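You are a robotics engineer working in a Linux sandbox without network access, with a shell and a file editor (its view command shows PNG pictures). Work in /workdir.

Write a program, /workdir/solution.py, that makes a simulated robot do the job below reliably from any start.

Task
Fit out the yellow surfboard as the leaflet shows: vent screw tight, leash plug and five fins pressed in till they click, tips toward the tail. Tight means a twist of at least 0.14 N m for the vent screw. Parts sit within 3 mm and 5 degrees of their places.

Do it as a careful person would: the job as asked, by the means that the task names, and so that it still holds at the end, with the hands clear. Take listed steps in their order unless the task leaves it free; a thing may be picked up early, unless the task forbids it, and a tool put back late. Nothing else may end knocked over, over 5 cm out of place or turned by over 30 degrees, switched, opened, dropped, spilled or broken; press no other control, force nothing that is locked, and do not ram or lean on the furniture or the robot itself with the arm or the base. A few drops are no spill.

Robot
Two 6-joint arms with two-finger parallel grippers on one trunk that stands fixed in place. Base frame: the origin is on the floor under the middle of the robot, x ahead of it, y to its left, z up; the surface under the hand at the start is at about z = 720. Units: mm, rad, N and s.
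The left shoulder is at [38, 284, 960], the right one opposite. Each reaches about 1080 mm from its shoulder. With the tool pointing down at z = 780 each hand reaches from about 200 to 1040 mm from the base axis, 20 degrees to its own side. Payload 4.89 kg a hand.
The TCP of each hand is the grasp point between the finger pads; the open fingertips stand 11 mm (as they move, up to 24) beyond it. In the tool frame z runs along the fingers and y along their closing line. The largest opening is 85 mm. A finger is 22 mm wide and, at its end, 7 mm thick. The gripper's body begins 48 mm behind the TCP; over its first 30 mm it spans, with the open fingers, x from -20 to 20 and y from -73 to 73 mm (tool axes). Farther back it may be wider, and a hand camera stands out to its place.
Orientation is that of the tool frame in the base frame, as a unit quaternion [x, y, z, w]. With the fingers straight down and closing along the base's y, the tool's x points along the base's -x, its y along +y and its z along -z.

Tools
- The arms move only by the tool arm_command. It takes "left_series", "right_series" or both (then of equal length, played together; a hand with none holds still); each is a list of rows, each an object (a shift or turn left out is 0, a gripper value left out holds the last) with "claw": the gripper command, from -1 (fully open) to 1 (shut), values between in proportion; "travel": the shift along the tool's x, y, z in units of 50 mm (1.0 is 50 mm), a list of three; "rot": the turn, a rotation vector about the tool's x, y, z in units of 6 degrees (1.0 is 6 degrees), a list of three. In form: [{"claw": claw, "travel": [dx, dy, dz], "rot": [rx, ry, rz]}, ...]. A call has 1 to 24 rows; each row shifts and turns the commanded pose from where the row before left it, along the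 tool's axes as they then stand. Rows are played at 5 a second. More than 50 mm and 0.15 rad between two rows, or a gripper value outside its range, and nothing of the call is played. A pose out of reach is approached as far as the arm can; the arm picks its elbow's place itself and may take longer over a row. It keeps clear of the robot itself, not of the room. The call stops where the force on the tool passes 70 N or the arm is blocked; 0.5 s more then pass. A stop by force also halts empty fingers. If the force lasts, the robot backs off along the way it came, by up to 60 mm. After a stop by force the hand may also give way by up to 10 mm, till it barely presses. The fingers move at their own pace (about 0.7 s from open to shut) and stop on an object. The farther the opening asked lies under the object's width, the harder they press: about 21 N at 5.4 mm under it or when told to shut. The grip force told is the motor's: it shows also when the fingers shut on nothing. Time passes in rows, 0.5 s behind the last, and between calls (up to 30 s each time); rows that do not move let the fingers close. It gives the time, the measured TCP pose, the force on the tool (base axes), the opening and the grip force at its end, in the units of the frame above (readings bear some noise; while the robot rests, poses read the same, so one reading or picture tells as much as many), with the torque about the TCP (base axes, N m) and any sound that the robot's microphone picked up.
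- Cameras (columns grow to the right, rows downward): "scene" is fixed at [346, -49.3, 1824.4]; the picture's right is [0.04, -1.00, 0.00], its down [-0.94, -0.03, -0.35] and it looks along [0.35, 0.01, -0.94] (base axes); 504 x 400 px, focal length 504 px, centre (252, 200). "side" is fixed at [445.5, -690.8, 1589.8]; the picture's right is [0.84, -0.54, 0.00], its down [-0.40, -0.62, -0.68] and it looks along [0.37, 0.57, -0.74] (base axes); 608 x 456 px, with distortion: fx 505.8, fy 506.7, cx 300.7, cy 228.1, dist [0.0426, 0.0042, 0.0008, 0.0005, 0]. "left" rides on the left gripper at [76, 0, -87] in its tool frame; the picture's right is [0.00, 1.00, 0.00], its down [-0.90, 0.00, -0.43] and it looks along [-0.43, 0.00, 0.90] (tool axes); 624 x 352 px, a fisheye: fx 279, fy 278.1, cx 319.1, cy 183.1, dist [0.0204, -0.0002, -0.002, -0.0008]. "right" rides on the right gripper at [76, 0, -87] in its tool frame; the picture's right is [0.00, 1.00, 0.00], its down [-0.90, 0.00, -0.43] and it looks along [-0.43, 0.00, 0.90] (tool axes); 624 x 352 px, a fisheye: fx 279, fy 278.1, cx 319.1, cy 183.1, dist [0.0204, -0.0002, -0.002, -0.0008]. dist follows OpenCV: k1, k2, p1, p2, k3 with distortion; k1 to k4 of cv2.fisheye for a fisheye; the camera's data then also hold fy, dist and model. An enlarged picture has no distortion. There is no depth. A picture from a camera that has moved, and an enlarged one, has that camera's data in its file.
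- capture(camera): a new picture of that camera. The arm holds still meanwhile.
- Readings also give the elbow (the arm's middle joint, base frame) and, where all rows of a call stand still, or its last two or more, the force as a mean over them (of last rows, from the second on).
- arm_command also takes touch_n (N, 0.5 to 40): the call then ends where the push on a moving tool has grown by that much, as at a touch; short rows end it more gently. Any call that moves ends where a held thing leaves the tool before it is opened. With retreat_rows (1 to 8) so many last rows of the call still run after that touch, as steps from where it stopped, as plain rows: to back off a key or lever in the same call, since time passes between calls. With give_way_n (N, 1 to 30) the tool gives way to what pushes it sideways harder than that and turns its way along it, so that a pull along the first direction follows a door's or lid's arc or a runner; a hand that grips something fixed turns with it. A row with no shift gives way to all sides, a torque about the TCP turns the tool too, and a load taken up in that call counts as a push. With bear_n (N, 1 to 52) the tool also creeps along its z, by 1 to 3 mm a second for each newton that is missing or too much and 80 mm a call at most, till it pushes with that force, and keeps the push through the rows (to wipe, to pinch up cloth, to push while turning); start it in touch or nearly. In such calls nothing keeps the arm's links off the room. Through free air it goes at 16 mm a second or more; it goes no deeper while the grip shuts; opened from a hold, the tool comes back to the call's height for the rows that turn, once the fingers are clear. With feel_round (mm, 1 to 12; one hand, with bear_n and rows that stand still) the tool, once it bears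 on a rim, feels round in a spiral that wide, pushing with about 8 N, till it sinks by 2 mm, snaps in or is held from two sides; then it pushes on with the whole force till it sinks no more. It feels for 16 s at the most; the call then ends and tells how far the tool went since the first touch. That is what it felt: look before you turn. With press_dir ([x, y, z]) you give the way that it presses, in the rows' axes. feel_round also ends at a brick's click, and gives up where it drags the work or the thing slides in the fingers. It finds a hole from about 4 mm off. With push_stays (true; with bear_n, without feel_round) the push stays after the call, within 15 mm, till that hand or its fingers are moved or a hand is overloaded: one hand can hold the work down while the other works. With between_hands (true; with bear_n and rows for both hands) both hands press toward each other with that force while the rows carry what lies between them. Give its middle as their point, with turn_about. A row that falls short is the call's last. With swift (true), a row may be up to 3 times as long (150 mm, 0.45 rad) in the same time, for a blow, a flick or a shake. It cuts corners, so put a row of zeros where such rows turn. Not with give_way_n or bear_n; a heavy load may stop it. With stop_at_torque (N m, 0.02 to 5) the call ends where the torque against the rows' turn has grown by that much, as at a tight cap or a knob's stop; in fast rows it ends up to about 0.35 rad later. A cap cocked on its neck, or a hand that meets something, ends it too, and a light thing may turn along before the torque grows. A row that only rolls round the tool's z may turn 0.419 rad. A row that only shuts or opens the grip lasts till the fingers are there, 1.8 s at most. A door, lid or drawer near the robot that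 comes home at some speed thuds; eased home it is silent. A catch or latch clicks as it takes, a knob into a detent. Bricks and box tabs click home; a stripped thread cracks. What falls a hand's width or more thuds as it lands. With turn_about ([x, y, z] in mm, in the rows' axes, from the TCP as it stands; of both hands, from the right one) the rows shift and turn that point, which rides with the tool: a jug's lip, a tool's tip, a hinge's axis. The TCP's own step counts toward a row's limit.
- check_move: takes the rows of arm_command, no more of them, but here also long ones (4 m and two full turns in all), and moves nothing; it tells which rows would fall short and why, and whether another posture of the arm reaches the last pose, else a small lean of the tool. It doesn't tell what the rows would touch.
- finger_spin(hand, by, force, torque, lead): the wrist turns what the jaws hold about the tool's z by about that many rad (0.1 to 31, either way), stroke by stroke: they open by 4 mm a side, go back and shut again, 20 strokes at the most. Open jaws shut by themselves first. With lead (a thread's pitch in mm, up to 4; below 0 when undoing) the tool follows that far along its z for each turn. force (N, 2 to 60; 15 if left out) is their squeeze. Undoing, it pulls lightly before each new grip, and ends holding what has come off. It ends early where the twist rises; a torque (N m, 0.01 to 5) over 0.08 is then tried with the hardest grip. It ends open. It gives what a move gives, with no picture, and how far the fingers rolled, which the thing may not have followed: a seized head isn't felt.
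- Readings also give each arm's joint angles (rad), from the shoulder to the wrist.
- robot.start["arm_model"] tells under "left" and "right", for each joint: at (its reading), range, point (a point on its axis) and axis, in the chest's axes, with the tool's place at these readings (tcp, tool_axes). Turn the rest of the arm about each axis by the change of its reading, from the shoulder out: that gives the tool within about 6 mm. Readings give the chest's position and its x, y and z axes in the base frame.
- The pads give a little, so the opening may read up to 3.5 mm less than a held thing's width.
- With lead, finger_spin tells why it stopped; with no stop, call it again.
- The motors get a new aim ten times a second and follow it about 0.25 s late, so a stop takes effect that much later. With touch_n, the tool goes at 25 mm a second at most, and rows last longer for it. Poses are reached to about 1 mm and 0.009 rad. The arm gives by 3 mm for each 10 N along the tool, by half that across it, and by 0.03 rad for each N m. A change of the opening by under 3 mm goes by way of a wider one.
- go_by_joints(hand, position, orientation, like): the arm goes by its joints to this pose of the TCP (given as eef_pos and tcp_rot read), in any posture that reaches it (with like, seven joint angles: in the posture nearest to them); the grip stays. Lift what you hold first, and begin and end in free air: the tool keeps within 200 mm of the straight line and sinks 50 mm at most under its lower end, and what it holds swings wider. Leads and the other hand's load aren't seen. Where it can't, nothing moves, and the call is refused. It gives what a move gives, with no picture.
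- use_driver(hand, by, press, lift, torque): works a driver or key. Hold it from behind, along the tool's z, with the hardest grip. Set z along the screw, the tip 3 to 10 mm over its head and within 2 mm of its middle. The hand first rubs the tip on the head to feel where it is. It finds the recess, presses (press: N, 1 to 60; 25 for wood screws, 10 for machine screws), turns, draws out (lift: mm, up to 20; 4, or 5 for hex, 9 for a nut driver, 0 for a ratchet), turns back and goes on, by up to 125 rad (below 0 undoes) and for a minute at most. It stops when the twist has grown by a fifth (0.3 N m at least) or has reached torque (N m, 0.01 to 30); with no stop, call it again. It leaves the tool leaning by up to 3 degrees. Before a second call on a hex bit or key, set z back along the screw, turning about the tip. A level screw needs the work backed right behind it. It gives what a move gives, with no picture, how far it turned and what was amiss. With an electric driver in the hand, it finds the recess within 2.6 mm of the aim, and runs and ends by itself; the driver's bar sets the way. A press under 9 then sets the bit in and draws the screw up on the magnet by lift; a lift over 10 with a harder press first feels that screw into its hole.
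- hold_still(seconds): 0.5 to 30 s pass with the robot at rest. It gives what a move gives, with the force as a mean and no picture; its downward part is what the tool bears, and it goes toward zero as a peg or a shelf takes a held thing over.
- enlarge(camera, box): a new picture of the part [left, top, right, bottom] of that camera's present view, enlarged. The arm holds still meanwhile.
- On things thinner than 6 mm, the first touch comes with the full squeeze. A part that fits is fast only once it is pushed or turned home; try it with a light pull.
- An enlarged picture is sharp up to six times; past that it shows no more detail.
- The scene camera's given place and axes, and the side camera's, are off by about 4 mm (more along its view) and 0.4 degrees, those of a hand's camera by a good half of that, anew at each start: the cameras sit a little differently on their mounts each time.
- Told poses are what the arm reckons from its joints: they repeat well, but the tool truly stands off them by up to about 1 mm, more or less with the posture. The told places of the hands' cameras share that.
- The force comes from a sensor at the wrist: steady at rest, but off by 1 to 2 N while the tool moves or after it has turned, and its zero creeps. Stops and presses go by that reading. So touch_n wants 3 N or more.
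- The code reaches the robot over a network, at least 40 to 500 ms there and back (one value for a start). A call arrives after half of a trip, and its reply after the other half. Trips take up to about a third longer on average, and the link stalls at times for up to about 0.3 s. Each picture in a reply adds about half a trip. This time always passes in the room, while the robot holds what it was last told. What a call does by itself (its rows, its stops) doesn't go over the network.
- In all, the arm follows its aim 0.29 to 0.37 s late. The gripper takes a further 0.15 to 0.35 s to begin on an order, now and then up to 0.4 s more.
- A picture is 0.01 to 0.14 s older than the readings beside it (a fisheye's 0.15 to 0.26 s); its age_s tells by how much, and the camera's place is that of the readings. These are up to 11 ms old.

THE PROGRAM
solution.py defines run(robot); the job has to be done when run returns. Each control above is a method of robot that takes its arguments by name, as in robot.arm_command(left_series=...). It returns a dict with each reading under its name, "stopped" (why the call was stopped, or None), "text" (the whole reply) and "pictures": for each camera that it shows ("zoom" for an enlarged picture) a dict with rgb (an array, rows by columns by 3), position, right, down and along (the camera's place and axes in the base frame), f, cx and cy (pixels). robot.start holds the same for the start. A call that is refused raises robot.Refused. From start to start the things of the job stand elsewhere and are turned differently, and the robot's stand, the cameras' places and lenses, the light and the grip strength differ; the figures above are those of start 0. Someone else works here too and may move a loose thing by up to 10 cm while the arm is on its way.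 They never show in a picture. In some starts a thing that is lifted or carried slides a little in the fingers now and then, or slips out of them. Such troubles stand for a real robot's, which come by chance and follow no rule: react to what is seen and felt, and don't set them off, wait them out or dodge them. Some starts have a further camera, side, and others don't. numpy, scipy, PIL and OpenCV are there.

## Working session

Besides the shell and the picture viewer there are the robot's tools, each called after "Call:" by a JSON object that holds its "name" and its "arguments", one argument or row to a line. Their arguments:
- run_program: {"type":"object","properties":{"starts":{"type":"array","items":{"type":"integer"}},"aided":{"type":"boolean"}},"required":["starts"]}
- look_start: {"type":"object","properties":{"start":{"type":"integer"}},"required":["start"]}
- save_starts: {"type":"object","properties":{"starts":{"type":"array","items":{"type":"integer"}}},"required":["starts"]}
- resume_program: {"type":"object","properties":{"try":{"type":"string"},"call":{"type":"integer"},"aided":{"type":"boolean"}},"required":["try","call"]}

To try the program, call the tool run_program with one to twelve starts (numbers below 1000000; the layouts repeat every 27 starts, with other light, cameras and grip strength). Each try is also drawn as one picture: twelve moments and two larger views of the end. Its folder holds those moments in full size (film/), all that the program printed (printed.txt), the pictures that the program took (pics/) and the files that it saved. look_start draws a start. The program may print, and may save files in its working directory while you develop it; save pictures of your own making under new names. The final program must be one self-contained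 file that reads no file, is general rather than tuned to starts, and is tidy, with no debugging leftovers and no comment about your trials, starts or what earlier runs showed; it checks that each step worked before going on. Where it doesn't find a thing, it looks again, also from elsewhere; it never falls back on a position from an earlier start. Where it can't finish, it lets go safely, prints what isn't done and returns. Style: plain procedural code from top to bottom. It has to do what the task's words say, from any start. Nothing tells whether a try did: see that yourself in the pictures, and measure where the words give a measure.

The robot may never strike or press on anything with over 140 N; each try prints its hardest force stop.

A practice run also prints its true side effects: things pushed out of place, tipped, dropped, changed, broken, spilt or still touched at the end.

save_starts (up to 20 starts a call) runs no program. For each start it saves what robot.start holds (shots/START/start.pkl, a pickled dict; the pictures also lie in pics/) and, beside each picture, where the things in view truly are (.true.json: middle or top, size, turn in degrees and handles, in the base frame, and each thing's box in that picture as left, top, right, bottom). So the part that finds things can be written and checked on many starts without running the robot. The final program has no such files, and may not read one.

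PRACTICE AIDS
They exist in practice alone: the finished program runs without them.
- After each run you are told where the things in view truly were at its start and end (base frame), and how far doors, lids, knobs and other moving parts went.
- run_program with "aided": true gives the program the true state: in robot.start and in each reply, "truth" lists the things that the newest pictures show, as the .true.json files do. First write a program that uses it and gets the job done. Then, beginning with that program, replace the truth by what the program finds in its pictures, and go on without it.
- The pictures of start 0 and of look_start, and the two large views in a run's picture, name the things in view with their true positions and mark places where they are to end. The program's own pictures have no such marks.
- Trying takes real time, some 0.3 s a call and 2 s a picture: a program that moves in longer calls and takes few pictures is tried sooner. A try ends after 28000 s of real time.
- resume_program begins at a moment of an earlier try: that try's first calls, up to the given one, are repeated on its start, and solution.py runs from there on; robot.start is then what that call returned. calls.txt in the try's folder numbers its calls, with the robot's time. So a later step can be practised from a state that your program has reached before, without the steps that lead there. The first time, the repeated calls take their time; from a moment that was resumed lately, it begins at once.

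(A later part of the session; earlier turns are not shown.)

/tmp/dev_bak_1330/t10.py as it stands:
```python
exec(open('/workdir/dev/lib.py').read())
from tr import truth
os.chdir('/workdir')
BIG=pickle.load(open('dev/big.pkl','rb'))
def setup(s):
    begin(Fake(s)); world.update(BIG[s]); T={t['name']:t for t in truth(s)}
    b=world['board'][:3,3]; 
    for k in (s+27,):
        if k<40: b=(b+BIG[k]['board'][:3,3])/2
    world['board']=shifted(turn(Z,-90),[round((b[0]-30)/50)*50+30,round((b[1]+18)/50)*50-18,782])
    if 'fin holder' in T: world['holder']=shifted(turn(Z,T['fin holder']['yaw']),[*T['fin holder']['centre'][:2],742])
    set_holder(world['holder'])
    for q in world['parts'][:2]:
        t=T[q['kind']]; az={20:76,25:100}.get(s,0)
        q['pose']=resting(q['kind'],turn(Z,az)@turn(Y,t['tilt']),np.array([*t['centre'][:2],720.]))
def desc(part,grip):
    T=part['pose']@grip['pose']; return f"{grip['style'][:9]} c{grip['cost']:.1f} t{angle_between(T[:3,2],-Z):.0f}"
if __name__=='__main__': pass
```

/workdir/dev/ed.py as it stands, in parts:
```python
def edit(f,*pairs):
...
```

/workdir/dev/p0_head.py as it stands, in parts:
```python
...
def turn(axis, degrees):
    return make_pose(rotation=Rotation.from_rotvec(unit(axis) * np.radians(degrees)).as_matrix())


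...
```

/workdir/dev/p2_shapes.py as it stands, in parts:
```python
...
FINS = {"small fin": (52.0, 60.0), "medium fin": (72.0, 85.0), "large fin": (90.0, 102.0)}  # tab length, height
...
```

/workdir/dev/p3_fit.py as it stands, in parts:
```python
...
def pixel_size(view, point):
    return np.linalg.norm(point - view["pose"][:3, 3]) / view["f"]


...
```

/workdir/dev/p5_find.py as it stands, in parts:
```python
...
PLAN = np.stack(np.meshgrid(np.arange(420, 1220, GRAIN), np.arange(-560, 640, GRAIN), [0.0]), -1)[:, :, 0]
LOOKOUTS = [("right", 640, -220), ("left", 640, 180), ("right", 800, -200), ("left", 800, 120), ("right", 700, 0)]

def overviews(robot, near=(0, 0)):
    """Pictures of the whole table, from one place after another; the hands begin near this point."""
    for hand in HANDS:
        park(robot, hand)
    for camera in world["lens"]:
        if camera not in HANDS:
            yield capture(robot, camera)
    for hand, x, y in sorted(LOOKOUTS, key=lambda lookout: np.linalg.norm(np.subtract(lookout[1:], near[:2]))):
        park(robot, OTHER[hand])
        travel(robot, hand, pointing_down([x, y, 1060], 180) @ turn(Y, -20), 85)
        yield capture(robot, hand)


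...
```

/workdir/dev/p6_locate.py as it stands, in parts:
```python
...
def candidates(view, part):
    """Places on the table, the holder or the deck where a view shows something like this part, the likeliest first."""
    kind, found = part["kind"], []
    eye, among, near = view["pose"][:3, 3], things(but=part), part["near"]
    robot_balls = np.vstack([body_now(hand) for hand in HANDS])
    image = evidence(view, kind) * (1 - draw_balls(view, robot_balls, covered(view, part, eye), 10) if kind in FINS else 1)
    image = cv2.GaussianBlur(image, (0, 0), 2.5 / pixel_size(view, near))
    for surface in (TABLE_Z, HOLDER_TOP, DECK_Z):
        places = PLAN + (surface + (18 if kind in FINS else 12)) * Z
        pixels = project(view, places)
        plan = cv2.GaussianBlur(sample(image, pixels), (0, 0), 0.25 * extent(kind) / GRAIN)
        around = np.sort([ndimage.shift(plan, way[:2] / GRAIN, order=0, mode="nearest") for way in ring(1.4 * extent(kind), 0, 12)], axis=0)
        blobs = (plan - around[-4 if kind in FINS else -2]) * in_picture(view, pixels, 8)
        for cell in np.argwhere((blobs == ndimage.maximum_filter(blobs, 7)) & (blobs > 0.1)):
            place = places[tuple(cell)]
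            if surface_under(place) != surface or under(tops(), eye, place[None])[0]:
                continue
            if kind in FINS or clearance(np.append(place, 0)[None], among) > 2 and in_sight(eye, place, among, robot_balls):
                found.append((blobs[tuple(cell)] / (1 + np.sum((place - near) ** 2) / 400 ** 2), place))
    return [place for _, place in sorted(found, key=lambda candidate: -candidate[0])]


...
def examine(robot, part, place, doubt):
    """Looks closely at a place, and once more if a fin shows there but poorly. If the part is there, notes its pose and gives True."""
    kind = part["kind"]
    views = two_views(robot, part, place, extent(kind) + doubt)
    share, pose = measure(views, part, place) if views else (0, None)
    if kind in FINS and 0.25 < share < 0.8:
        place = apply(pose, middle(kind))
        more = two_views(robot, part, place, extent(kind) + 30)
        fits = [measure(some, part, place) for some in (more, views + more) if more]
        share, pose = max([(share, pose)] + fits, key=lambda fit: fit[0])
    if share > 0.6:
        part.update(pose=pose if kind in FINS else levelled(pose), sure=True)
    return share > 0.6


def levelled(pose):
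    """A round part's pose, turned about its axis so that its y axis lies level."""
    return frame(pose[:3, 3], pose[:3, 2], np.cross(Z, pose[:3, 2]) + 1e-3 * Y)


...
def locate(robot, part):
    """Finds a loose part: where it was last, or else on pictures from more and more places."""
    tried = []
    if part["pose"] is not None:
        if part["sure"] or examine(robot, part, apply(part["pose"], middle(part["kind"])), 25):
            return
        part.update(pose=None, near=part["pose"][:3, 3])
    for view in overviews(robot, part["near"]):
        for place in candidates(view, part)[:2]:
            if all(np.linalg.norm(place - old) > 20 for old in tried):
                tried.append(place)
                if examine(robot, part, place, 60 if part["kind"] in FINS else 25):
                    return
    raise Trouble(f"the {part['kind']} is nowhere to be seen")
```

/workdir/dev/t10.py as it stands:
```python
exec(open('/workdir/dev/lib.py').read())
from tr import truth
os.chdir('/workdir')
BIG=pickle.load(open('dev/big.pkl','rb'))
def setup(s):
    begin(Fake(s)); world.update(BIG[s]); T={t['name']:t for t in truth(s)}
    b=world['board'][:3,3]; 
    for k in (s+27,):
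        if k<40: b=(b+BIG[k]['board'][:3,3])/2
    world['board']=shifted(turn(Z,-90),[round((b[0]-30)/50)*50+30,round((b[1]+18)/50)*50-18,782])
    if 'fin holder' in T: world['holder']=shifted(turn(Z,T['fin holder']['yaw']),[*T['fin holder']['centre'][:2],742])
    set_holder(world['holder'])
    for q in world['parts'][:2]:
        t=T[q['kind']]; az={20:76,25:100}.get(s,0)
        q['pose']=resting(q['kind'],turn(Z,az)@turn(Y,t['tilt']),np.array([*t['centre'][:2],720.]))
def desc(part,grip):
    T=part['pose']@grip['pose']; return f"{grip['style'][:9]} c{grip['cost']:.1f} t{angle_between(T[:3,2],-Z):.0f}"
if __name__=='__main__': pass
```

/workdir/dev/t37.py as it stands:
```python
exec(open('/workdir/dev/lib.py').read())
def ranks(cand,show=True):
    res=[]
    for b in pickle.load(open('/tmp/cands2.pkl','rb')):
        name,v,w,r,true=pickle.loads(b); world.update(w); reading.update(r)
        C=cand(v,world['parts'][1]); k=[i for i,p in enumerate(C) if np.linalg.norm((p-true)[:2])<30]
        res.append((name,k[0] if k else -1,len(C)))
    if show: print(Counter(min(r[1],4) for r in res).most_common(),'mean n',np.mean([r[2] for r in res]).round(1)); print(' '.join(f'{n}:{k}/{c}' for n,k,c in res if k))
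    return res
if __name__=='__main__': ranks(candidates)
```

```bash
cd /workdir/dev; cat ed.py; python3 - <<'EOF'
from ed import edit
edit('p5_find.py',
 ('''LOOKOUTS = [("right", 640, -220), ("left", 640, 180), ("right", 800, -200), ("left", 800, 120), ("right", 700, 0)]''',
  '''LOOKOUTS = [("right", 640, -220, -20), ("left", 640, 180, -20), ("right", 720, -200, 15), ("left", 720, 120, 15),
            ("right", 800, 0, -10)]  # hand, x, y, tilt'''),
 ('''    for hand, x, y in sorted(LOOKOUTS, key=lambda lookout: np.linalg.norm(np.subtract(lookout[1:], near[:2]))):''',
  '''    for hand, x, y, tilt in sorted(LOOKOUTS, key=lambda lookout: np.linalg.norm(np.subtract(lookout[1:3], near[:2]))):'''),
 ('''@ turn(Y, -20), 85)''','''@ turn(Y, tilt), 85)'''))
edit('p6_locate.py',
 ('''    image = cv2.GaussianBlur(image, (0, 0), 2.5 / pixel_size(view, near))''',
  '''    image = cv2.GaussianBlur(np.maximum(image, np.median(image)), (0, 0), 2.5 / pixel_size(view, near))'''),
 ('''    if share > 0.6:
        part.update(pose=pose if kind in FINS else levelled(pose), sure=True)
    return share > 0.6
''','''    if share < (0.6 if kind in FINS else 0.72):
        return False
    part.update(pose=pose if kind in FINS else levelled(pose), sure=True)
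    return True
'''),
 ('candidates(view, part)[:2]','candidates(view, part)[:3]'))
EOF
python3 t37.py; cat p7_plan.py
```

```text
def edit(f,*pairs):
    f='/workdir/dev/'+f; s=open(f).read()
    for a,b in pairs:
        if isinstance(a,tuple):
            i=s.index(a[0]); j=s.index(a[1],i) if a[1] else len(s); s=s[:i]+b+s[j:]
        else:
            assert s.count(a)==1,(f,a,s.count(a)); s=s.replace(a,b)
    open(f,'w').write(s)
[(0, 122), (-1, 19), (1, 5), (2, 2), (4, 2), (3, 1)] mean n 4.5
s17si:1/9 s20si:-1/10 s26sc:-1/3 s29si:2/12 s32si:-1/7 s35si:1/6 s37si:-1/8 87si:1/10 87ri:-1/3 87ri:5/7 91si:3/9 99ri:-1/1 99ri:-1/8 99le:-1/6 99le:-1/9 99ri:-1/0 99ri:-1/7 99le:-1/8 99le:-1/9 99si:1/8 99ri:-1/0 99ri:-1/8 111si:1/10 111ri:-1/3 111le:-1/3 111ri:-1/5 111ri:-1/3 111le:2/10 118si:4/13


# ---------------------------------------------------------------- choosing grips
# A grip is the tool's pose in the part's frame, with the part's width there and the opening to come in with.

MID_AIR = make_pose([0, 0, 2000])
HOVER = 20.0
FIRM = ("faces", "axial")  # the grips with which a part can be fitted
STAGING = [(-45, -55), (-165, -40), (-45, 55)]


def make_grip(style, point, approach, closing, depth, width, spare, cost):
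    """The fingertips go by depth beyond the point."""
    pose = frame(point, approach, closing) @ make_pose([0, 0, depth - fingertip(width)])
    return {"style": style, "pose": pose, "width": width, "open": min(width + 2 * spare, 85), "cost": cost}


def round_grips(kind):
    radius, height, _, length = ROUNDS[kind]
    for spin in range(0, 360, 15):
        across = heading(spin + 90)
        for spare in (8, 4):
            yield make_grip("axial", Z * height / 2, -Z, across, height / 2 - 3.2, 2 * radius, spare, 0.6 - spare / 15)
        for lean, side, depth in product((15, 30, 45, 60, 75, 90, 105, 120, 135, 150, 180), (1, -1), (7, 4)):
            for along in (0, -7, 7) if 60 <= lean <= 120 and depth == 4 else (0,):
                cost = 1.5 - depth / 14 + abs(np.sin(np.radians(lean))) / 2 + abs(along) / 14
                yield make_grip(f"lean {lean} {side} {depth} {along}", Z * (height / 2 + along), -bearing(spin, 90 - lean),
                                side * across, depth, 2 * radius, 6, cost)
        for side in (1, -1):
            yield make_grip(f"ends {side}", Z * (height - length) / 2, heading(spin), side * Z, 7, height + length, 6, 3)


def face_grips(kind):
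    height = FINS[kind][1]
    cells, area = fin_area(kind, 2.5)
    thickest = np.abs(cells[:, 0] - np.dot([0.65, 0.35], blade_edges(kind, cells[:, 2]))) < 2
    for point, lean, side in product(fin_area(kind, 0.13 * height)[0], range(-180, 180, 15), (1, -1)):
        grip = make_grip("faces", point, -bearing(0, 90 + lean), side * Y, 12, 6, 7, 0)
        x, _, z = apply(inverse(grip["pose"]), cells).T
        pad = (np.abs(x) < 11) & (z < 24) & (z > -12)
        if pad.mean() * area > 380:
            centre = cells[pad].mean(0)
            grip["cost"] = (0.05 * abs(centre[0]) + centre[2] / height + 0.01 * abs(lean) + 1.2 - pad.mean() * area / 700
                            + 0.4 * (not thickest[pad].any()))
            yield grip


def spans(kind):
    """Places where parallel fingers can pinch a fin by its edges: middle, closing direction, width and cost."""
    cells, options = fin_area(kind, 0.7)[0], []
    offsets, angles = np.arange(-90, 90, 2), np.arange(-95, 96, 5)
    ends = np.full((2, len(angles), len(offsets)), np.nan)
    for row, angle in enumerate(angles):
        along, _, across = apply(turn(Y, -angle), cells).T
        for column, offset in enumerate(offsets):
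            if np.sum(np.abs(across - offset) < 6) > 200:
                strip = along[np.abs(across - offset) < 11]
                ends[:, row, column] = strip.min(), strip.max()
    widths = ends[1] - ends[0] + 0.7
    for row, column in np.argwhere(widths[1:-1] < 76) + [1, 0]:
        width, to_fin = widths[row, column], turn(Y, angles[row])
        centre = apply(to_fin, [ends[:, row, column].mean(), 0, offsets[column]])
        wedge = np.max(width - widths[row, column - 1:column + 2]) / 2
        turned = [np.interp(apply(turn(Y, -angles[k]), centre)[2], offsets, widths[k]) for k in (row - 1, row + 1)]
        twist = np.max(width - np.append(turned, width)) / (np.radians(5) * width)
        cost = 2 * wedge + 3 * twist + abs(offsets[column] - (cells @ to_fin[:3, 2]).mean()) / 50 + max(abs(angles[row]) - 50, 0) / 50
        if cost < 1.65 and width > 48 and (centre[2] < 0 or np.sum(np.linalg.norm(cells - centre, axis=1) < 6) > 215):
            options.append((centre, to_fin[:3, 0], width, cost))
    chosen = []
    for option in sorted(options, key=lambda option: option[3]):
        if all(np.linalg.norm(option[0] - other[0]) > 0.1 * (150 - FINS[kind][1]) or abs(option[1] @ other[1]) < 0.95 for other in chosen):
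            chosen.append(option)
    return chosen


def edge_grips(kind):
    for (centre, closing, width, cost), face, side, spare in product(spans(kind), (1, -1), (1, -1), (8, 4)):
        yield make_grip("edges", centre, face * Y, side * closing, 0, width, spare, 2 + cost + 0.5 * (spare < 8))


@lru_cache(maxsize=None)
def grips(kind):
    """All grips that leave the part itself room between the open fingers, the best first."""
    fitting = [grip for grip in (round_grips if kind in ROUNDS else face_grips)(kind)
               if clearance(placed(MID_AIR @ grip["pose"], hand_balls(round(grip["open"]))), [(kind, MID_AIR)]) > 3]
    if kind in FINS:
        fitting += edge_grips(kind)
    return sorted(fitting, key=lambda grip: grip["cost"])


def backed(pose, by):
    return shifted(pose, -by * pose[:3, 2])


def strain(hand, checks, other=None):
    """What speaks against these (pose, opening, things): little room, or joints near their ends. Infinite if ruled out."""
    cost = 0.0
    for pose, width, among in checks:
        space = room(hand, pose, width, among, None, other)
        if space < 1:
            return np.inf
        joints = joints_for(hand, pose)
        slack = np.minimum(joints - JOINT_LOW, JOINT_HIGH - joints).min()
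        cost = max(cost, 0.2 * max(0, 6 - space) + 3 * max(0, 0.3 - slack))
    return cost


def picking_cost(hand, part, grip, pose):
    """What speaks against taking the part from this pose with this grip; grips that were tried before count as worse."""
    tool, others, tries = pose @ grip["pose"], things(but=part), part["tried"][hand, grip["style"], grip["width"]]
    if tool[2, 2] > -0.3 or (grip["style"] == "edges" and part["misses"] > 1):
        return np.inf
    among = others if grip["style"] == "edges" else others + [(part["kind"], pose)]
    checks = ([(tool, grip["width"], others)] + [(backed(tool, by), grip["open"], among) for by in (0, 50, 17, 34)]
              + [(shifted(tool, by * Z), grip["width"], others) for by in (25, 60)])
    return grip["cost"] + 0.4 * tries + strain(hand, checks)


def place_strain(hand, part, grip, pose, lift):
    """The strain of setting the part down in this pose, coming from so far above, and of letting go."""
    tool, others = pose @ grip["pose"], things(but=part)
    if tool[2, 2] > -0.3:
        return np.inf
    return strain(hand, [(backed(tool, by), grip["open"], others) for by in (0, 20)]
                  + [(shifted(tool, by * Z), grip["width"], others) for by in (0, lift)])


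def socket_for(hand, part, grip, step, spins=None):
    """The strain of fitting the part with this grip, and the seat as it suits the hand best.

    A fin that is already in the hand may lean a little if the arm would fall short otherwise.
    """
    kind = part["kind"]
    crooked = np.linalg.norm(inverse(grip["pose"])[:2, 3]) > 2.5 or angle_between(grip["pose"][:3, 2], -Z) > 5
    if grip["style"] not in FIRM or (kind == "vent screw" and crooked):
        return np.inf, None
    options, leans = [], (0, 1.5, -1.5) if kind in FINS and grip is part["grip"] else (0,)
    for spin, lean in product(spins or ((0,) if kind in FINS else range(0, 360, 30)), leans):
        pose = seat(step, hand) @ turn(Z, spin) @ turn(X, lean)
        joints = joints_for(hand, pose @ grip["pose"])
        if joints is not None:
            cost = place_strain(hand, part, grip, shifted(pose, 3 * Z * (kind in ROUNDS)), depth_of(kind) + HOVER)
            options.append((cost + abs(lean) + 0.1 * abs(joints[5]) * (kind in ROUNDS), pose))
    return min(options, key=lambda option: option[0], default=(np.inf, None))


def stage_for(hand, part, grip):
    """The strain and the pose for standing a round part upright on the deck."""
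    options = []
    for azimuth, (x, y) in product(range(0, 360, 20), STAGING if part["kind"] in ROUNDS else []):
        pose = resting(part["kind"], turn(Z, azimuth), apply(world["board_by"].get(hand, world["board"]), [x, y, 0]))
        cost, tool = place_strain(hand, part, grip, pose, HOVER), pose @ grip["pose"]
        if cost < np.inf:
            options.append((cost + 1 + tool[2, 2] + 0.1 * abs(joints_for(hand, tool)[5]), pose))
    return min(options, key=lambda option: option[0], default=(np.inf, None))


def fingers_clear(grip, taken, margin):
    """Whether two hands can come and go with these grips on one part."""
    giving = np.vstack([placed(backed(grip["pose"], by), hand_balls(round(width)))
                        for by, width in ((0, grip["width"]), (0, grip["open"]), (25, grip["open"]))])
    return all(between(giving, placed(backed(taken["pose"], by), hand_balls(round(taken["open"])))) > margin for by in (0, 25))


def meeting(giver, part, grip, taken):
    """The part's pose in the air at which one hand can pass it to the other with these grips, or None."""
    taker, kind = OTHER[giver], part["kind"]
    approaches = grip["pose"][:3, 2], taken["pose"][:3, 2]
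    pair = frame(np.zeros(3), approaches[0] - approaches[1], approaches[0] + approaches[1] + 0.01 * grip["pose"][:3, 1])
    others = things(but=part)
    ways = sorted(product((0, 25, -25, 50, -50), (0, 30, -30, 60, -60, 120, -120, 180), (0, 25, -25), (0, 90), (0, -120, 100), (900, 970)),
                  key=lambda way: sum(map(abs, way[:5])) + way[5])
    for azimuth, roll, pitch, nearer, aside, height in ways:
        place = world["board"][:3, 3] * [1, 1, 0] + [-30 - nearer, 50 + aside, height]
        pose = frame(place, bearing(azimuth - 90 * SIDE[giver], pitch), -Z) @ turn(Z, roll) @ inverse(pair) @ make_pose(-middle(kind))
        tools = [(giver, pose @ grip["pose"]), (taker, pose @ taken["pose"])]
        if all(joints_for(hand, backed(tool, by)) is not None for hand, tool in tools for by in (0, 60)):
            bodies = [body(hand, tool, 30) for hand, tool in tools]
            if (all(balls is not None for balls in bodies) and clearance(np.vstack(bodies + [placed(pose, FILLINGS[kind])]), others) > 22
                    and between(*(balls[balls[:, 3] > 30] for balls in bodies)) > 40
                    and all(strain(hand, [(backed(tool, by), 30, others) for by in (0, 60)]) < 0.4 for hand, tool in tools)):
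                return pose
    return None


def relay(part, step, starts, margin):
    """The cheapest series of hands and grips that begins with one of the starts (hand, grip, cost) and passes the part on
    until it can be fitted, or stood on the deck. None if there is none."""
    def ending(hand, grip):
        key = hand, id(grip) if part["kind"] in FINS else grip["style"]
        if key not in known:
            known[key] = socket_for(hand, part, grip, step)[0]
            known[key] = known[key] if known[key] < np.inf else 2 + stage_for(hand, part, grip)[0]
        return known[key]

    def passable(one, another):
        (giver, grip, _), (_, taken, _) = stops[one], stops[another]
        return fingers_clear(grip, taken, margin) and meeting(giver, part, grip, taken) is not None

    known = {}
    stops = starts + [(hand, grip, grip["cost"]) for hand in HANDS for grip in grips(part["kind"]) if grip["style"] in FIRM]
    sides, costs = np.array([(SIDE[hand], cost) for hand, _, cost in stops]).T
    wrists = np.array([apply(grip["pose"], -100 * Z) for _, grip, _ in stops])
    pads = np.array([apply(grip["pose"], 12 * Z) for _, grip, _ in stops])
    begins = np.arange(len(stops)) < len(starts)
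    likely = (sides[:, None] != sides) & ~begins & (cdist(wrists, wrists) > 85) & (cdist(pads, pads) > 22 * (part["kind"] in FINS))
    last = np.array([np.inf if begin_here else ending(*stop[:2]) for begin_here, stop in zip(begins, stops)])
    way = shortest_way(np.where(likely, 4 + costs, np.inf), np.where(begins, costs, np.inf), last, passable, 60000)
    return way and [stops[k][:2] for k in way]


def cheapest(part, outlook):
    """The hand and grip for which the grip, the picking and what has to follow cost least, or None."""
    best, known = (np.inf, None), {}
    for grip in grips(part["kind"]):
        for hand in HANDS:
            key = hand, id(grip) if part["kind"] in FINS else grip["style"]
            if grip["cost"] + known.get(key, 0) < best[0]:
                cost = picking_cost(hand, part, grip, part["pose"])
                if cost < best[0]:
                    known[key] = known[key] if key in known else outlook(hand, grip)
                    best = min(best, (cost + known[key], (hand, grip)), key=lambda option: option[0])
    return best[1]


def choose_grip(part, step):
    """A hand and grip that can fit the part directly, or by way of the deck or of the other hand, or else just lift it; or None."""
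    choice = (cheapest(part, lambda hand, grip: socket_for(hand, part, grip, step)[0])
              or cheapest(part, lambda hand, grip: stage_for(hand, part, grip)[0]))
    if choice:
        return choice
    starts = [(hand, grip, picking_cost(hand, part, grip, part["pose"])) for hand in HANDS for grip in grips(part["kind"])]
    starts = sorted((start for start in starts if start[2] < np.inf), key=lambda start: start[2])
    return (relay(part, step, starts, 6) or starts)[0][:2] if starts else None


def presses(part):
    """Hands and tool poses that set shut fingertips on the part, the most upright and central ones first."""
    kind, pose, others = part["kind"], part["pose"], things(but=part)
    centre = apply(pose, middle(kind))
    if kind in FINS:
        points = sorted(apply(pose, fin_area(kind, 12)[0]) + 3 * Z, key=lambda point: np.linalg.norm(point - centre))
    else:
        points = [np.append(centre[:2], apply(pose, np.vstack(SHAPES[kind]))[:, 2].max())]
    points = [point for point in points if clearance(np.append(point + 12 * Z, 6)[None], others) > 0]
    leans = [(0, 0)] + list(product((20, 40, 55), range(0, 360, 45)))
    for (tilt, azimuth), roll in product(leans, range(0, 360, 30)):
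        tool = turn(heading(azimuth), tilt) @ pointing_down((0, 0, 0), roll)
        tips = placed(tool, hand_balls(0))
        tip = tips[tips[:, 2] < tips[:, 2].min() + 0.5].mean(0)
        for hand in HANDS:
            tools = (shifted(tool, point - tip[:3] + tip[3] * Z) for point in points)
            free = (tool for tool in tools if strain(hand, [(backed(tool, by), 0, others) for by in (0, 30)]) < np.inf)
            yield from ((hand, tool) for tool in islice(free, 2))


def choose_drag(part):
    """The hand, its pose and the shift with which to drag a part to where it can be grasped, or at least to more room."""
    kind, pose, others = part["kind"], part["pose"], things(but=part)
    centre, options = apply(pose, middle(kind)), []
    walls = [thing for thing in others if thing[0] != "board" or kind in ROUNDS]
    handy = [grip for grip in grips(kind) if grip["style"] == "edges"] or grips(kind)[::20]
    least = min(clearance(placed(pose, FILLINGS[kind]), walls), 0) - 3
    for azimuth in range(0, 360, 20):
        for length in (20, 40, 60, 80, 110, 140, 170, 200):
            way = length * heading(azimuth)
            goal = laid_flat(kind, shifted(pose, way)) if kind in FINS else shifted(pose, way)
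            if (clearance(placed(shifted(pose, way), FILLINGS[kind]), walls) < least or (centre + way)[0] < world["board"][0, 3] - 165
                    or surface_under(centre + way) < surface_under(centre) == DECK_Z):
                break
            cost = min(picking_cost(hand, part, grip, goal) for hand in HANDS for grip in handy)
            space = clearance(placed(shifted(goal, 30 * Z), FILLINGS[kind]), others, 30)
            cost = min(cost + length / 100, 12 - length / 100) - space / 20
            options.append((cost + 2 * part["tried"]["drag", azimuth], azimuth, way))
    starts = list(islice(presses(part), 150))
    for _, azimuth, way in sorted(options, key=lambda option: option[0]):
        shares = np.linspace(1, 0, int(np.linalg.norm(way) / 15) + 1, endpoint=False)
        for hand, tool in starts:
            checks = [(shifted(tool, share * way), 0, others) for share in shares] + [(backed(shifted(tool, way), 30), 0, others)]
            if strain(hand, checks) < np.inf:
                part["tried"]["drag", azimuth] += 1
                return hand, tool, way
    raise Trouble(f"no hand can get at the {kind}")
```

```bash
cd /workdir/dev; cat p8_handle.py
```

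```text
# ---------------------------------------------------------------- picking, setting down and passing on

def holding(part):
    return next((hand for hand in HANDS if world["holds"][hand] is part), None)


def settle(robot, hand, goal, tolerance=0.5):
    """Moves to a pose nearby, and tries again while the hand lands too far beside it."""
    for attempt in range(4):
        glide(robot, hand, goal, 10)
        if np.linalg.norm(difference(tool_pose(hand), goal)[0][:2]) < tolerance + 0.1 * attempt:
            break


def feel_way(robot, hand, goal, touch, step=5.0):
    """Moves straight and slowly. Gives True if a touch ended the move."""
    return move(robot, hand, line(commanded[hand], goal, step) + [goal], touch_n=touch)


def confirm(robot, hand, part):
    """A last look at the part with the camera of the hand that is about to take it."""
    centre = apply(part["pose"], middle(part["kind"]))
    view = look_at(robot, hand, part, centre, extent(part["kind"]) + 10)
    pose = refine([view], part["pose"], [2, 2, 0.2, 0.3, 0.3, 0.3], 3, make_pose(centre, view["pose"][:3, :3]))
    if support([view], pose) < 0.5 or apart(pose, part["pose"])[0] > 4:
        part["sure"] = False
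        raise Trouble(f"the {part['kind']} is not where it was seen")
    part["pose"] = pose


def shut_on(robot, hand, width):
    """Shuts the fingers, at first only so far that they cannot dig into the table. Gives whether they hold so wide a thing."""
    if width > 40:
        set_fingers(robot, hand, width - 12)
        if gap(hand) < width - 10:
            return False
    set_fingers(robot, hand, 0)
    return max(1.0, 0.85 * width - 4) < gap(hand) < width + 5


def grasp(robot, hand, part, grip):
    """Brings the open fingers round the part and shuts them."""
    travel(robot, hand, backed(part["pose"] @ grip["pose"], 50), grip["open"])
    confirm(robot, hand, part)
    tool = part["pose"] @ grip["pose"]
    part["sure"] = False
    part["tried"][hand, grip["style"], grip["width"]] += 1
    glide(robot, hand, backed(tool, 35))
    # The fingertips advance as they shut. Round a fin's edges they first feel for what it lies on, so as to skim that.
    skim = fingertip(grip["width"]) - fingertip(grip["open"]) if grip["style"] == "edges" else 0
    feel_way(robot, hand, backed(tool, -skim - 7 * (skim > 0)), 5)
    if apply(inverse(tool), tool_pose(hand)[:3, 3])[2] < skim - 3:
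        glide(robot, hand, backed(tool, 50))
        raise Trouble(f"the fingers met something on their way to the {part['kind']}")
    arrive(robot, hand)
    if skim:
        move(robot, hand, [backed(commanded[hand], skim - 1)])
    if not shut_on(robot, hand, grip["width"]):
        part["misses"] += 1
        let_go(robot, hand, grip)
        raise Trouble(f"the fingers missed the {part['kind']}")


def take_over(hand, part, grip):
    part.update(pose=None, slot=None, fast=False, misses=0, grip=grip)
    world["holds"][hand] = part


def let_go(robot, hand, grip):
    """Opens the fingers and draws them back."""
    world["holds"][hand] = None
    set_fingers(robot, hand, grip["open"])
    ways = [backed(commanded[hand], by) for by in (50, 35, 20)]
    glide(robot, hand, next((way for way in ways if room(hand, way, grip["open"], things()) > 0), ways[-1]))


def make_way(robot, hand, tool, width):
    """Parks the other arm if it is near to where this hand is about to work."""
    if between(body(hand, tool, width), body_now(OTHER[hand])) < 90:
        park(robot, OTHER[hand])


def reach_for(robot, part, hand, grip):
    make_way(robot, hand, part["pose"] @ grip["pose"], grip["open"])
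    grasp(robot, hand, part, grip)


def drag(robot, part):
    """Draws a part into the open under the tips of shut fingers."""
    part.update(sure=False, misses=0)
    hand, tool, way = choose_drag(part)
    make_way(robot, hand, tool, 0)
    travel(robot, hand, backed(tool, 30), 0)
    if feel_way(robot, hand, backed(tool, -8), 3, 2.5):
        start = commanded[hand]
        move(robot, hand, [start] * 3 + line(start, shifted(start, way), max(5, np.linalg.norm(way) / 20)), bear_n=6,
             press_dir=(-start[2, :3]).tolist())
        part["pose"] = shifted(part["pose"], (tool_pose(hand) - start)[:3, 3])
    glide(robot, hand, backed(commanded[hand], 30))


def pick(robot, part, step, hand, grip):
    """Takes a part and lifts it. One that sits home in its socket and stands a light pull is left there as fast."""
    reach_for(robot, part, hand, grip)
    if not feel_way(robot, hand, shifted(commanded[hand], 25 * Z), 9):
        take_over(hand, part, grip)
        check_hold(hand)
        return
    move(robot, hand, [tool_pose(hand)] * 2)
    let_go(robot, hand, grip)
    part["fast"] = in_socket(part, step, 2)
    if not part["fast"]:
        raise Trouble(f"the {part['kind']} does not come free")


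def set_down(robot, hand, part, pose):
    """Lowers the part until it touches, and lets go."""
    grip = part["grip"]
    travel(robot, hand, shifted(pose, HOVER * Z) @ grip["pose"])
    feel_way(robot, hand, shifted(pose, -8 * Z) @ grip["pose"], 4, 2.5)
    part.update(pose=held_pose(hand), sure=False)
    let_go(robot, hand, grip)


def put_aside(robot, hand):
    """Lays the part that the hand holds on the nearest free spot of the deck or the table."""
    part, load = world["holds"][hand], load_of(hand)
    spots = apply(world["board"], [[x, y, 0] for x in range(-300, 261, 20) for y in range(-120, 121, 20)])
    spots = sorted(spots, key=lambda spot: np.linalg.norm(spot - tool_pose(hand)[:3, 3]))
    for spare, spot, azimuth in product((2, 1.2, 0.6), spots, range(0, 360, 45)):
        surface, tool = surface_under(spot), pointing_down(spot, azimuth)
        balls = np.vstack([placed(tool, hand_balls(round(gap(hand)))), placed(tool @ load[1], FILLINGS[load[0]])])
        tool = shifted(tool, (surface - (balls[:, 2] - balls[:, 3]).min()) * Z)
        if (all(surface_under(spot + way) == surface for way in ring(spare * extent(part["kind"]), 0, 8))
                and room(hand, shifted(tool, HOVER * Z), 60, things(), load) > HOVER - 2):
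            set_down(robot, hand, part, tool @ load[1])
            return
    raise Trouble(f"there is no free spot for the {part['kind']}")


def watch(robot, hand, part, points, elevations):
    """Puts the other hand where its camera sees these points from another side than this hand's camera does."""
    def dislike(toward):
        crossing = np.linalg.norm(np.cross(toward, own))
        return 3 * (1 - crossing) + 2 * (1 - abs(toward @ face)) * (part["kind"] in FINS)

    own = unit(present_view(hand)["pose"][:3, 3] - points.mean(0))
    face = held_pose(hand)[:3, 1]
    pose = viewpoint(OTHER[hand], points, 1, part, (280, 360, 450, 560), elevations, dislike)
    if pose is None:
        raise Trouble(f"no clear view of the {part['kind']} in the hand")
    travel(robot, OTHER[hand], pose, 85)


def registered(view, hand, part, pose):
    """The view, turned so that the sockets show just where this hand finds them."""
    hidden = view["hidden"].copy()
    for kind, place in [(part["kind"], pose)] + [(other["kind"], other["pose"]) for other in world["parts"] if other["fitted"]]:
        hidden |= cv2.dilate(draw_pieces(view, SHAPES[kind], place, blank(view)), np.ones((11, 11)))
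    _, mount, share = fit_board([aimed(view, "socket", FLANGES, hidden)], world["board_by"][hand], world["mount"][view["camera"]],
                                [0, 0, 0, 0.4, 0.4, 0], np.zeros(6), 3.5)
    return dict(view, pose=nudged(view["told"], mount)) if share > 0.4 else view


def both_views(robot, hand, part, pose, socket=None):
    """Close pictures of the part by both hands' cameras; with a socket, that is in them too."""
    centre, radius = apply(pose, middle(part["kind"])), extent(part["kind"]) + 10
    if socket is None:
        return [look_at(robot, camera, part, centre, radius) for camera in HANDS]
    drop = (socket[:3, 3] - pose[:3, 3]) / 2
    return [registered(look_at(robot, camera, part, centre + drop, radius + np.linalg.norm(drop)), hand, part, pose)
            for camera in HANDS]


def sight(robot, hand, part, socket=None):
    """Measures how the part sits in the fingers."""
    guess, grip = held_pose(hand), part["grip"]
    views = both_views(robot, hand, part, guess, socket)
    pads = tool_pose(hand) @ make_pose([0, 0, 14])
    pinched = part["kind"] in FINS and grip["style"] != "faces"
    freedom, grain, sways = ([5, 5, 5, 8, 15, 8], 2, np.linspace(-7, 7, 5)) if pinched else ([5, 0.8, 5, 1, 8, 1], 1, [0])
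    share, pose = best_fit(views, [guess], freedom, 4, pads)
    if share < 0.7:
        pivots = [pads @ turn(Y, pitch) @ turn(Z, 2.5 * sway) @ inverse(pads) @ guess
                  for pitch in range(-90, 91, 5 * grain) for sway in sways]
        slides = np.array(list(product(np.arange(-21, 22, 1.5 * grain), sways, np.arange(-12, 31, 1.5 * grain)))) @ pads[:3, :3].T
        share, pose = best_fit(views, [guess] + scan(views, pivots, slides, grain)[:6], freedom, 2 + 2 * grain, pads)
    if share < 0.55:
        raise Trouble(f"the {part['kind']} cannot be made out in the fingers")
    if part["kind"] in ROUNDS:
        pose = frame(pose[:3, 3], pose[:3, 2], guess[:3, 1])
    if part["kind"] == "leash plug" and socket is not None:
        pose = pose @ turn(Z, bar_angle(views[HANDS.index(hand)], pose))
    part["grip"] = dict(grip, pose=inverse(pose) @ tool_pose(hand))


def hand_over(robot, giver, part, step):
    """Passes the part to the other hand."""
    taker = OTHER[giver]
    for measured in (False, True):
        series = relay(part, step, [(giver, part["grip"], 0)], 4)
        if series is None:
            put_aside(robot, giver)
            raise Trouble(f"the other hand cannot take the {part['kind']}")
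        taken = series[1][1]
        pose = meeting(giver, part, part["grip"], taken)
        travel(robot, giver, pose @ part["grip"]["pose"])
        if not measured:
            watch(robot, giver, part, apply(pose, middle(part["kind"]))[None], (0, 20, 40, 60))
            sight(robot, giver, part)
    part["pose"] = held_pose(giver)
    try:
        grasp(robot, taker, part, taken)
    finally:
        part["pose"] = None
    grip = part["grip"]
    take_over(taker, part, taken)
    let_go(robot, giver, grip)


# ---------------------------------------------------------------- fitting

def height_over(pose, socket):
    return pose[2, 3] - socket[2, 3]


def seat_turns(hand, part, step):
    """The turns about the socket's axis with which the part may sit."""
    if part["kind"] == "vent screw":
        return [np.degrees(np.arctan2(*(inverse(seat(step, hand)) @ held_pose(hand))[1::-1, 0]))]
    return (0,) if part["kind"] in FINS else (0, 180)


def hover(robot, hand, part, socket):
    """Holds the part over its socket, with the other hand's camera looking on."""
    travel(robot, hand, shifted(socket, (depth_of(part["kind"]) + HOVER) * Z) @ part["grip"]["pose"])
    watch(robot, hand, part, socket[:3, 3] + np.outer([3, HOVER], Z), (25, 35, 48))


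def line_up(robot, hand, part, step):
    """Brings the part close over its socket, guided by both cameras. Gives the seat."""
    socket = socket_for(hand, part, part["grip"], step)[1]
    # A fin is aimed a little toward the nose: a tab that lands on the slot's rear rim pivots and jams.
    ahead = 0.008 * FINS[part["kind"]][0] if part["kind"] in FINS else 0
    hover(robot, hand, part, socket)
    for lift, tolerance in ((HOVER / 2, 2.0), (3, 0.5)):
        sight(robot, hand, part, socket)
        cost, socket = socket_for(hand, part, part["grip"], step, seat_turns(hand, part, step))
        if cost == np.inf:
            part["grip"]["style"] = "slid"
            raise Trouble(f"the {part['kind']} sits badly in the fingers")
        goal = shifted(socket, (depth_of(part["kind"]) + lift) * Z - ahead * socket[:3, 0]) @ part["grip"]["pose"]
        if apart(tool_pose(hand), goal)[1] > 15:
            hover(robot, hand, part, socket)
        settle(robot, hand, goal, tolerance)
    return socket


def enter(robot, hand, part, socket):
    """Lowers the part into its socket, feeling for the opening if it lands on the rim."""
    depth = depth_of(part["kind"])
    rim = depth - {"vent screw": 1.4, "leash plug": 3}.get(part["kind"], 9)
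    feel_way(robot, hand, shifted(commanded[hand], -(depth + 6) * Z), 4, 1.5)
    if height_over(held_pose(hand), socket) > rim:
        move(robot, hand, [commanded[hand]] * 5, bear_n=9, feel_round=4, press_dir=(-tool_pose(hand)[2, :3]).tolist())
    if height_over(held_pose(hand), socket) > rim:
        glide(robot, hand, shifted(commanded[hand], HOVER * Z))
        raise Trouble(f"the {part['kind']} does not find its socket")


def press(robot, hand, part, socket, clicks):
    """Presses down ever harder until a further click is heard. Gives whether it was."""
    for push in (18, 28, 38):
        if reading["clicks"] == clicks:
            way = max(height_over(tool_pose(hand) @ inverse(part["grip"]["pose"]), socket), -3) + 3 + 0.55 * push
            feel_way(robot, hand, shifted(commanded[hand], -way * Z), push, 1.5)
    move(robot, hand, [tool_pose(hand)] * 2)
    return reading["clicks"] > clicks


def tighten(robot, hand):
    """Turns the screw between the fingers. Gives whether it got tight."""
    for _ in range(4):
        text = note(robot.finger_spin(hand=hand, by=20, lead=1.5, torque=0.2))["text"]
        commanded[hand] = tool_pose(hand)
        if "torque asked for" in text or "hold nothing" in text:
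            break
    return "torque asked for" in text


def withdraw(robot, hand, part, grip, socket):
    """Lets go of a part in its socket and measures how it sits there."""
    part.update(pose=socket, sure=False)
    let_go(robot, hand, grip)
    guesses = [shifted(socket, share * depth_of(part["kind"]) * Z) for share in (0, 0.4, 0.8)]
    share, pose = best_fit(both_views(robot, hand, part, socket, socket), guesses, [1, 1, 4, 1.5, 3, 0.7], 3, enough=0.8)
    if share > 0.6:
        part.update(pose=pose, sure=True)


def insert(robot, hand, part, step):
    """Fits the part that the hand holds."""
    socket = line_up(robot, hand, part, step)
    clicks = reading["clicks"]
    enter(robot, hand, part, socket)
    part["fast"] = tighten(robot, hand) if part["kind"] == "vent screw" else press(robot, hand, part, socket, clicks)
    withdraw(robot, hand, part, part["grip"], socket)


def retighten(robot, part, step, hand, grip):
    """Goes on with a screw that stands in its thread."""
    reach_for(robot, part, hand, grip)
    part["fast"] = tighten(robot, hand)
    withdraw(robot, hand, part, grip, seat(step, hand))


def in_socket(part, step, height):
    """Whether the part stands straight in its socket, no higher than this."""
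    for hand in HANDS:
        off = inverse(seat(step, hand)) @ part["pose"]
        askew = apart(off, np.eye(4))[1] if part["kind"] in FINS else angle_between(off[:3, 2], Z)
        if np.hypot(*off[:2, 3]) < 2.5 and off[2, 3] < height and askew < 5:
            return True
    return False
```

```bash
cd /workdir/dev; (timeout 550 python3 mock.py 0 6 7 9 > /tmp/mockA.txt 2>&1 &) ; timeout 550 python3 mock.py 20 18 25 > /tmp/mockB.txt 2>&1; sleep 5; cut -c1-330 /tmp/mockA.txt /tmp/mockB.txt
```

```text
0 OK 303s cpu43 R:lean 15  c1.1 L:axial c0.1 | R:axial c0.1 | L: c1.3 | L: c0.9 | L: c1.1 | L: c0.9 | R: c0.6 |
6 OK 290s cpu57 L:axial c0.1 | R:axial c0.1 | L: c1.3 | L: c0.9 | R: c1.2 | R: c1.7 L: c1.1 | R: c0.9 |
7 OK 282s cpu40 L:axial c0.1 | R:axial c0.1 | L: c1.3 | L: c0.9 | L: c1.1 | L: c1.1 | R: c0.9 (route l 37 5s watch) |
20 OK 327s cpu50 L:axial c0.1 | R:lean 120 c1.6 L:axial c0.1 | L: c1.3 | L: c1.0 | R: c1.2 | L: c1.1 | R: c0.6 (route l 37 5s watch) |
18 OK 302s cpu69 L:axial c0.1 | R:axial c0.1 | L: c1.3 | L: c1.0 | R: c1.2 (route l 28 4s watch) | R: c1.7 L: c1.1 | R: c0.9 (route l 38 6s watch) |
25 OK 307s cpu42 L:axial c0.1 | L:lean 60  c1.4 R:axial c0.1 | L: c1.3 | L: c0.9 | L: c1.1 | L: c0.9 | R: c0.9 |
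```

```bash
cd /workdir/dev; sleep 20; cat /tmp/mockA.txt | tail -1 | cut -c1-300; ./mk log; cp -r /workdir/dev /tmp/dev_bak_1520; python3 -c "import ast;ast.parse(open('/workdir/solution.py').read())"; cat sumry.sh
```

```text
7 OK 282s cpu40 L:axial c0.1 | R:axial c0.1 | L: c1.3 | L: c0.9 | L: c1.1 | L: c1.1 | R: c0.9 (route l 37 5s watch) |
2148 solution.py
#!/bin/bash
cd /workdir/runs; for d in $1_start${2:-*}; do echo -n "== ${d#*start}:"; grep -E "DROPPED|Setback|FITTED|GAVE|\] grip|\] hand_over|\] set_down|\] drag|stops so far.*stopped in|Error" $d/log.txt | sed -E 's/^\[[0-9]+s #[0-9]+\] //; s/Setback: /!/; s/ cost.*//; s/TRUE.*//; s/ ?(small|medium|large) fin//g; s/ ?(vent screw|leash plug)//; s/the //g; s/DROPPED.*/DROP/; s/!left fingers\./LOST/; s/!the left fingers\./LOST/; s/grip //; s/(drag \w+).*/\1/; s/ faces w6//; s/ axial w..//; s/.*stops so far.*hardest at ([0-9]+).*/FORCE\1/; s/hand_over .*/HO/; s/set_down .*/SD/; s/== FITTED /=/; s/left/L/; s/right/R/' | grep -v '^!the L fingers' | uniq -c | awk '{c=$1; $1=""; printf "%s%s", (c>1? " "c"x":""), $0} END {print ""}' | sed 's/DROP !the L fingers\./DROP/g; s/DROP LOST/DROP/g' | cut -c1-1000; done
```

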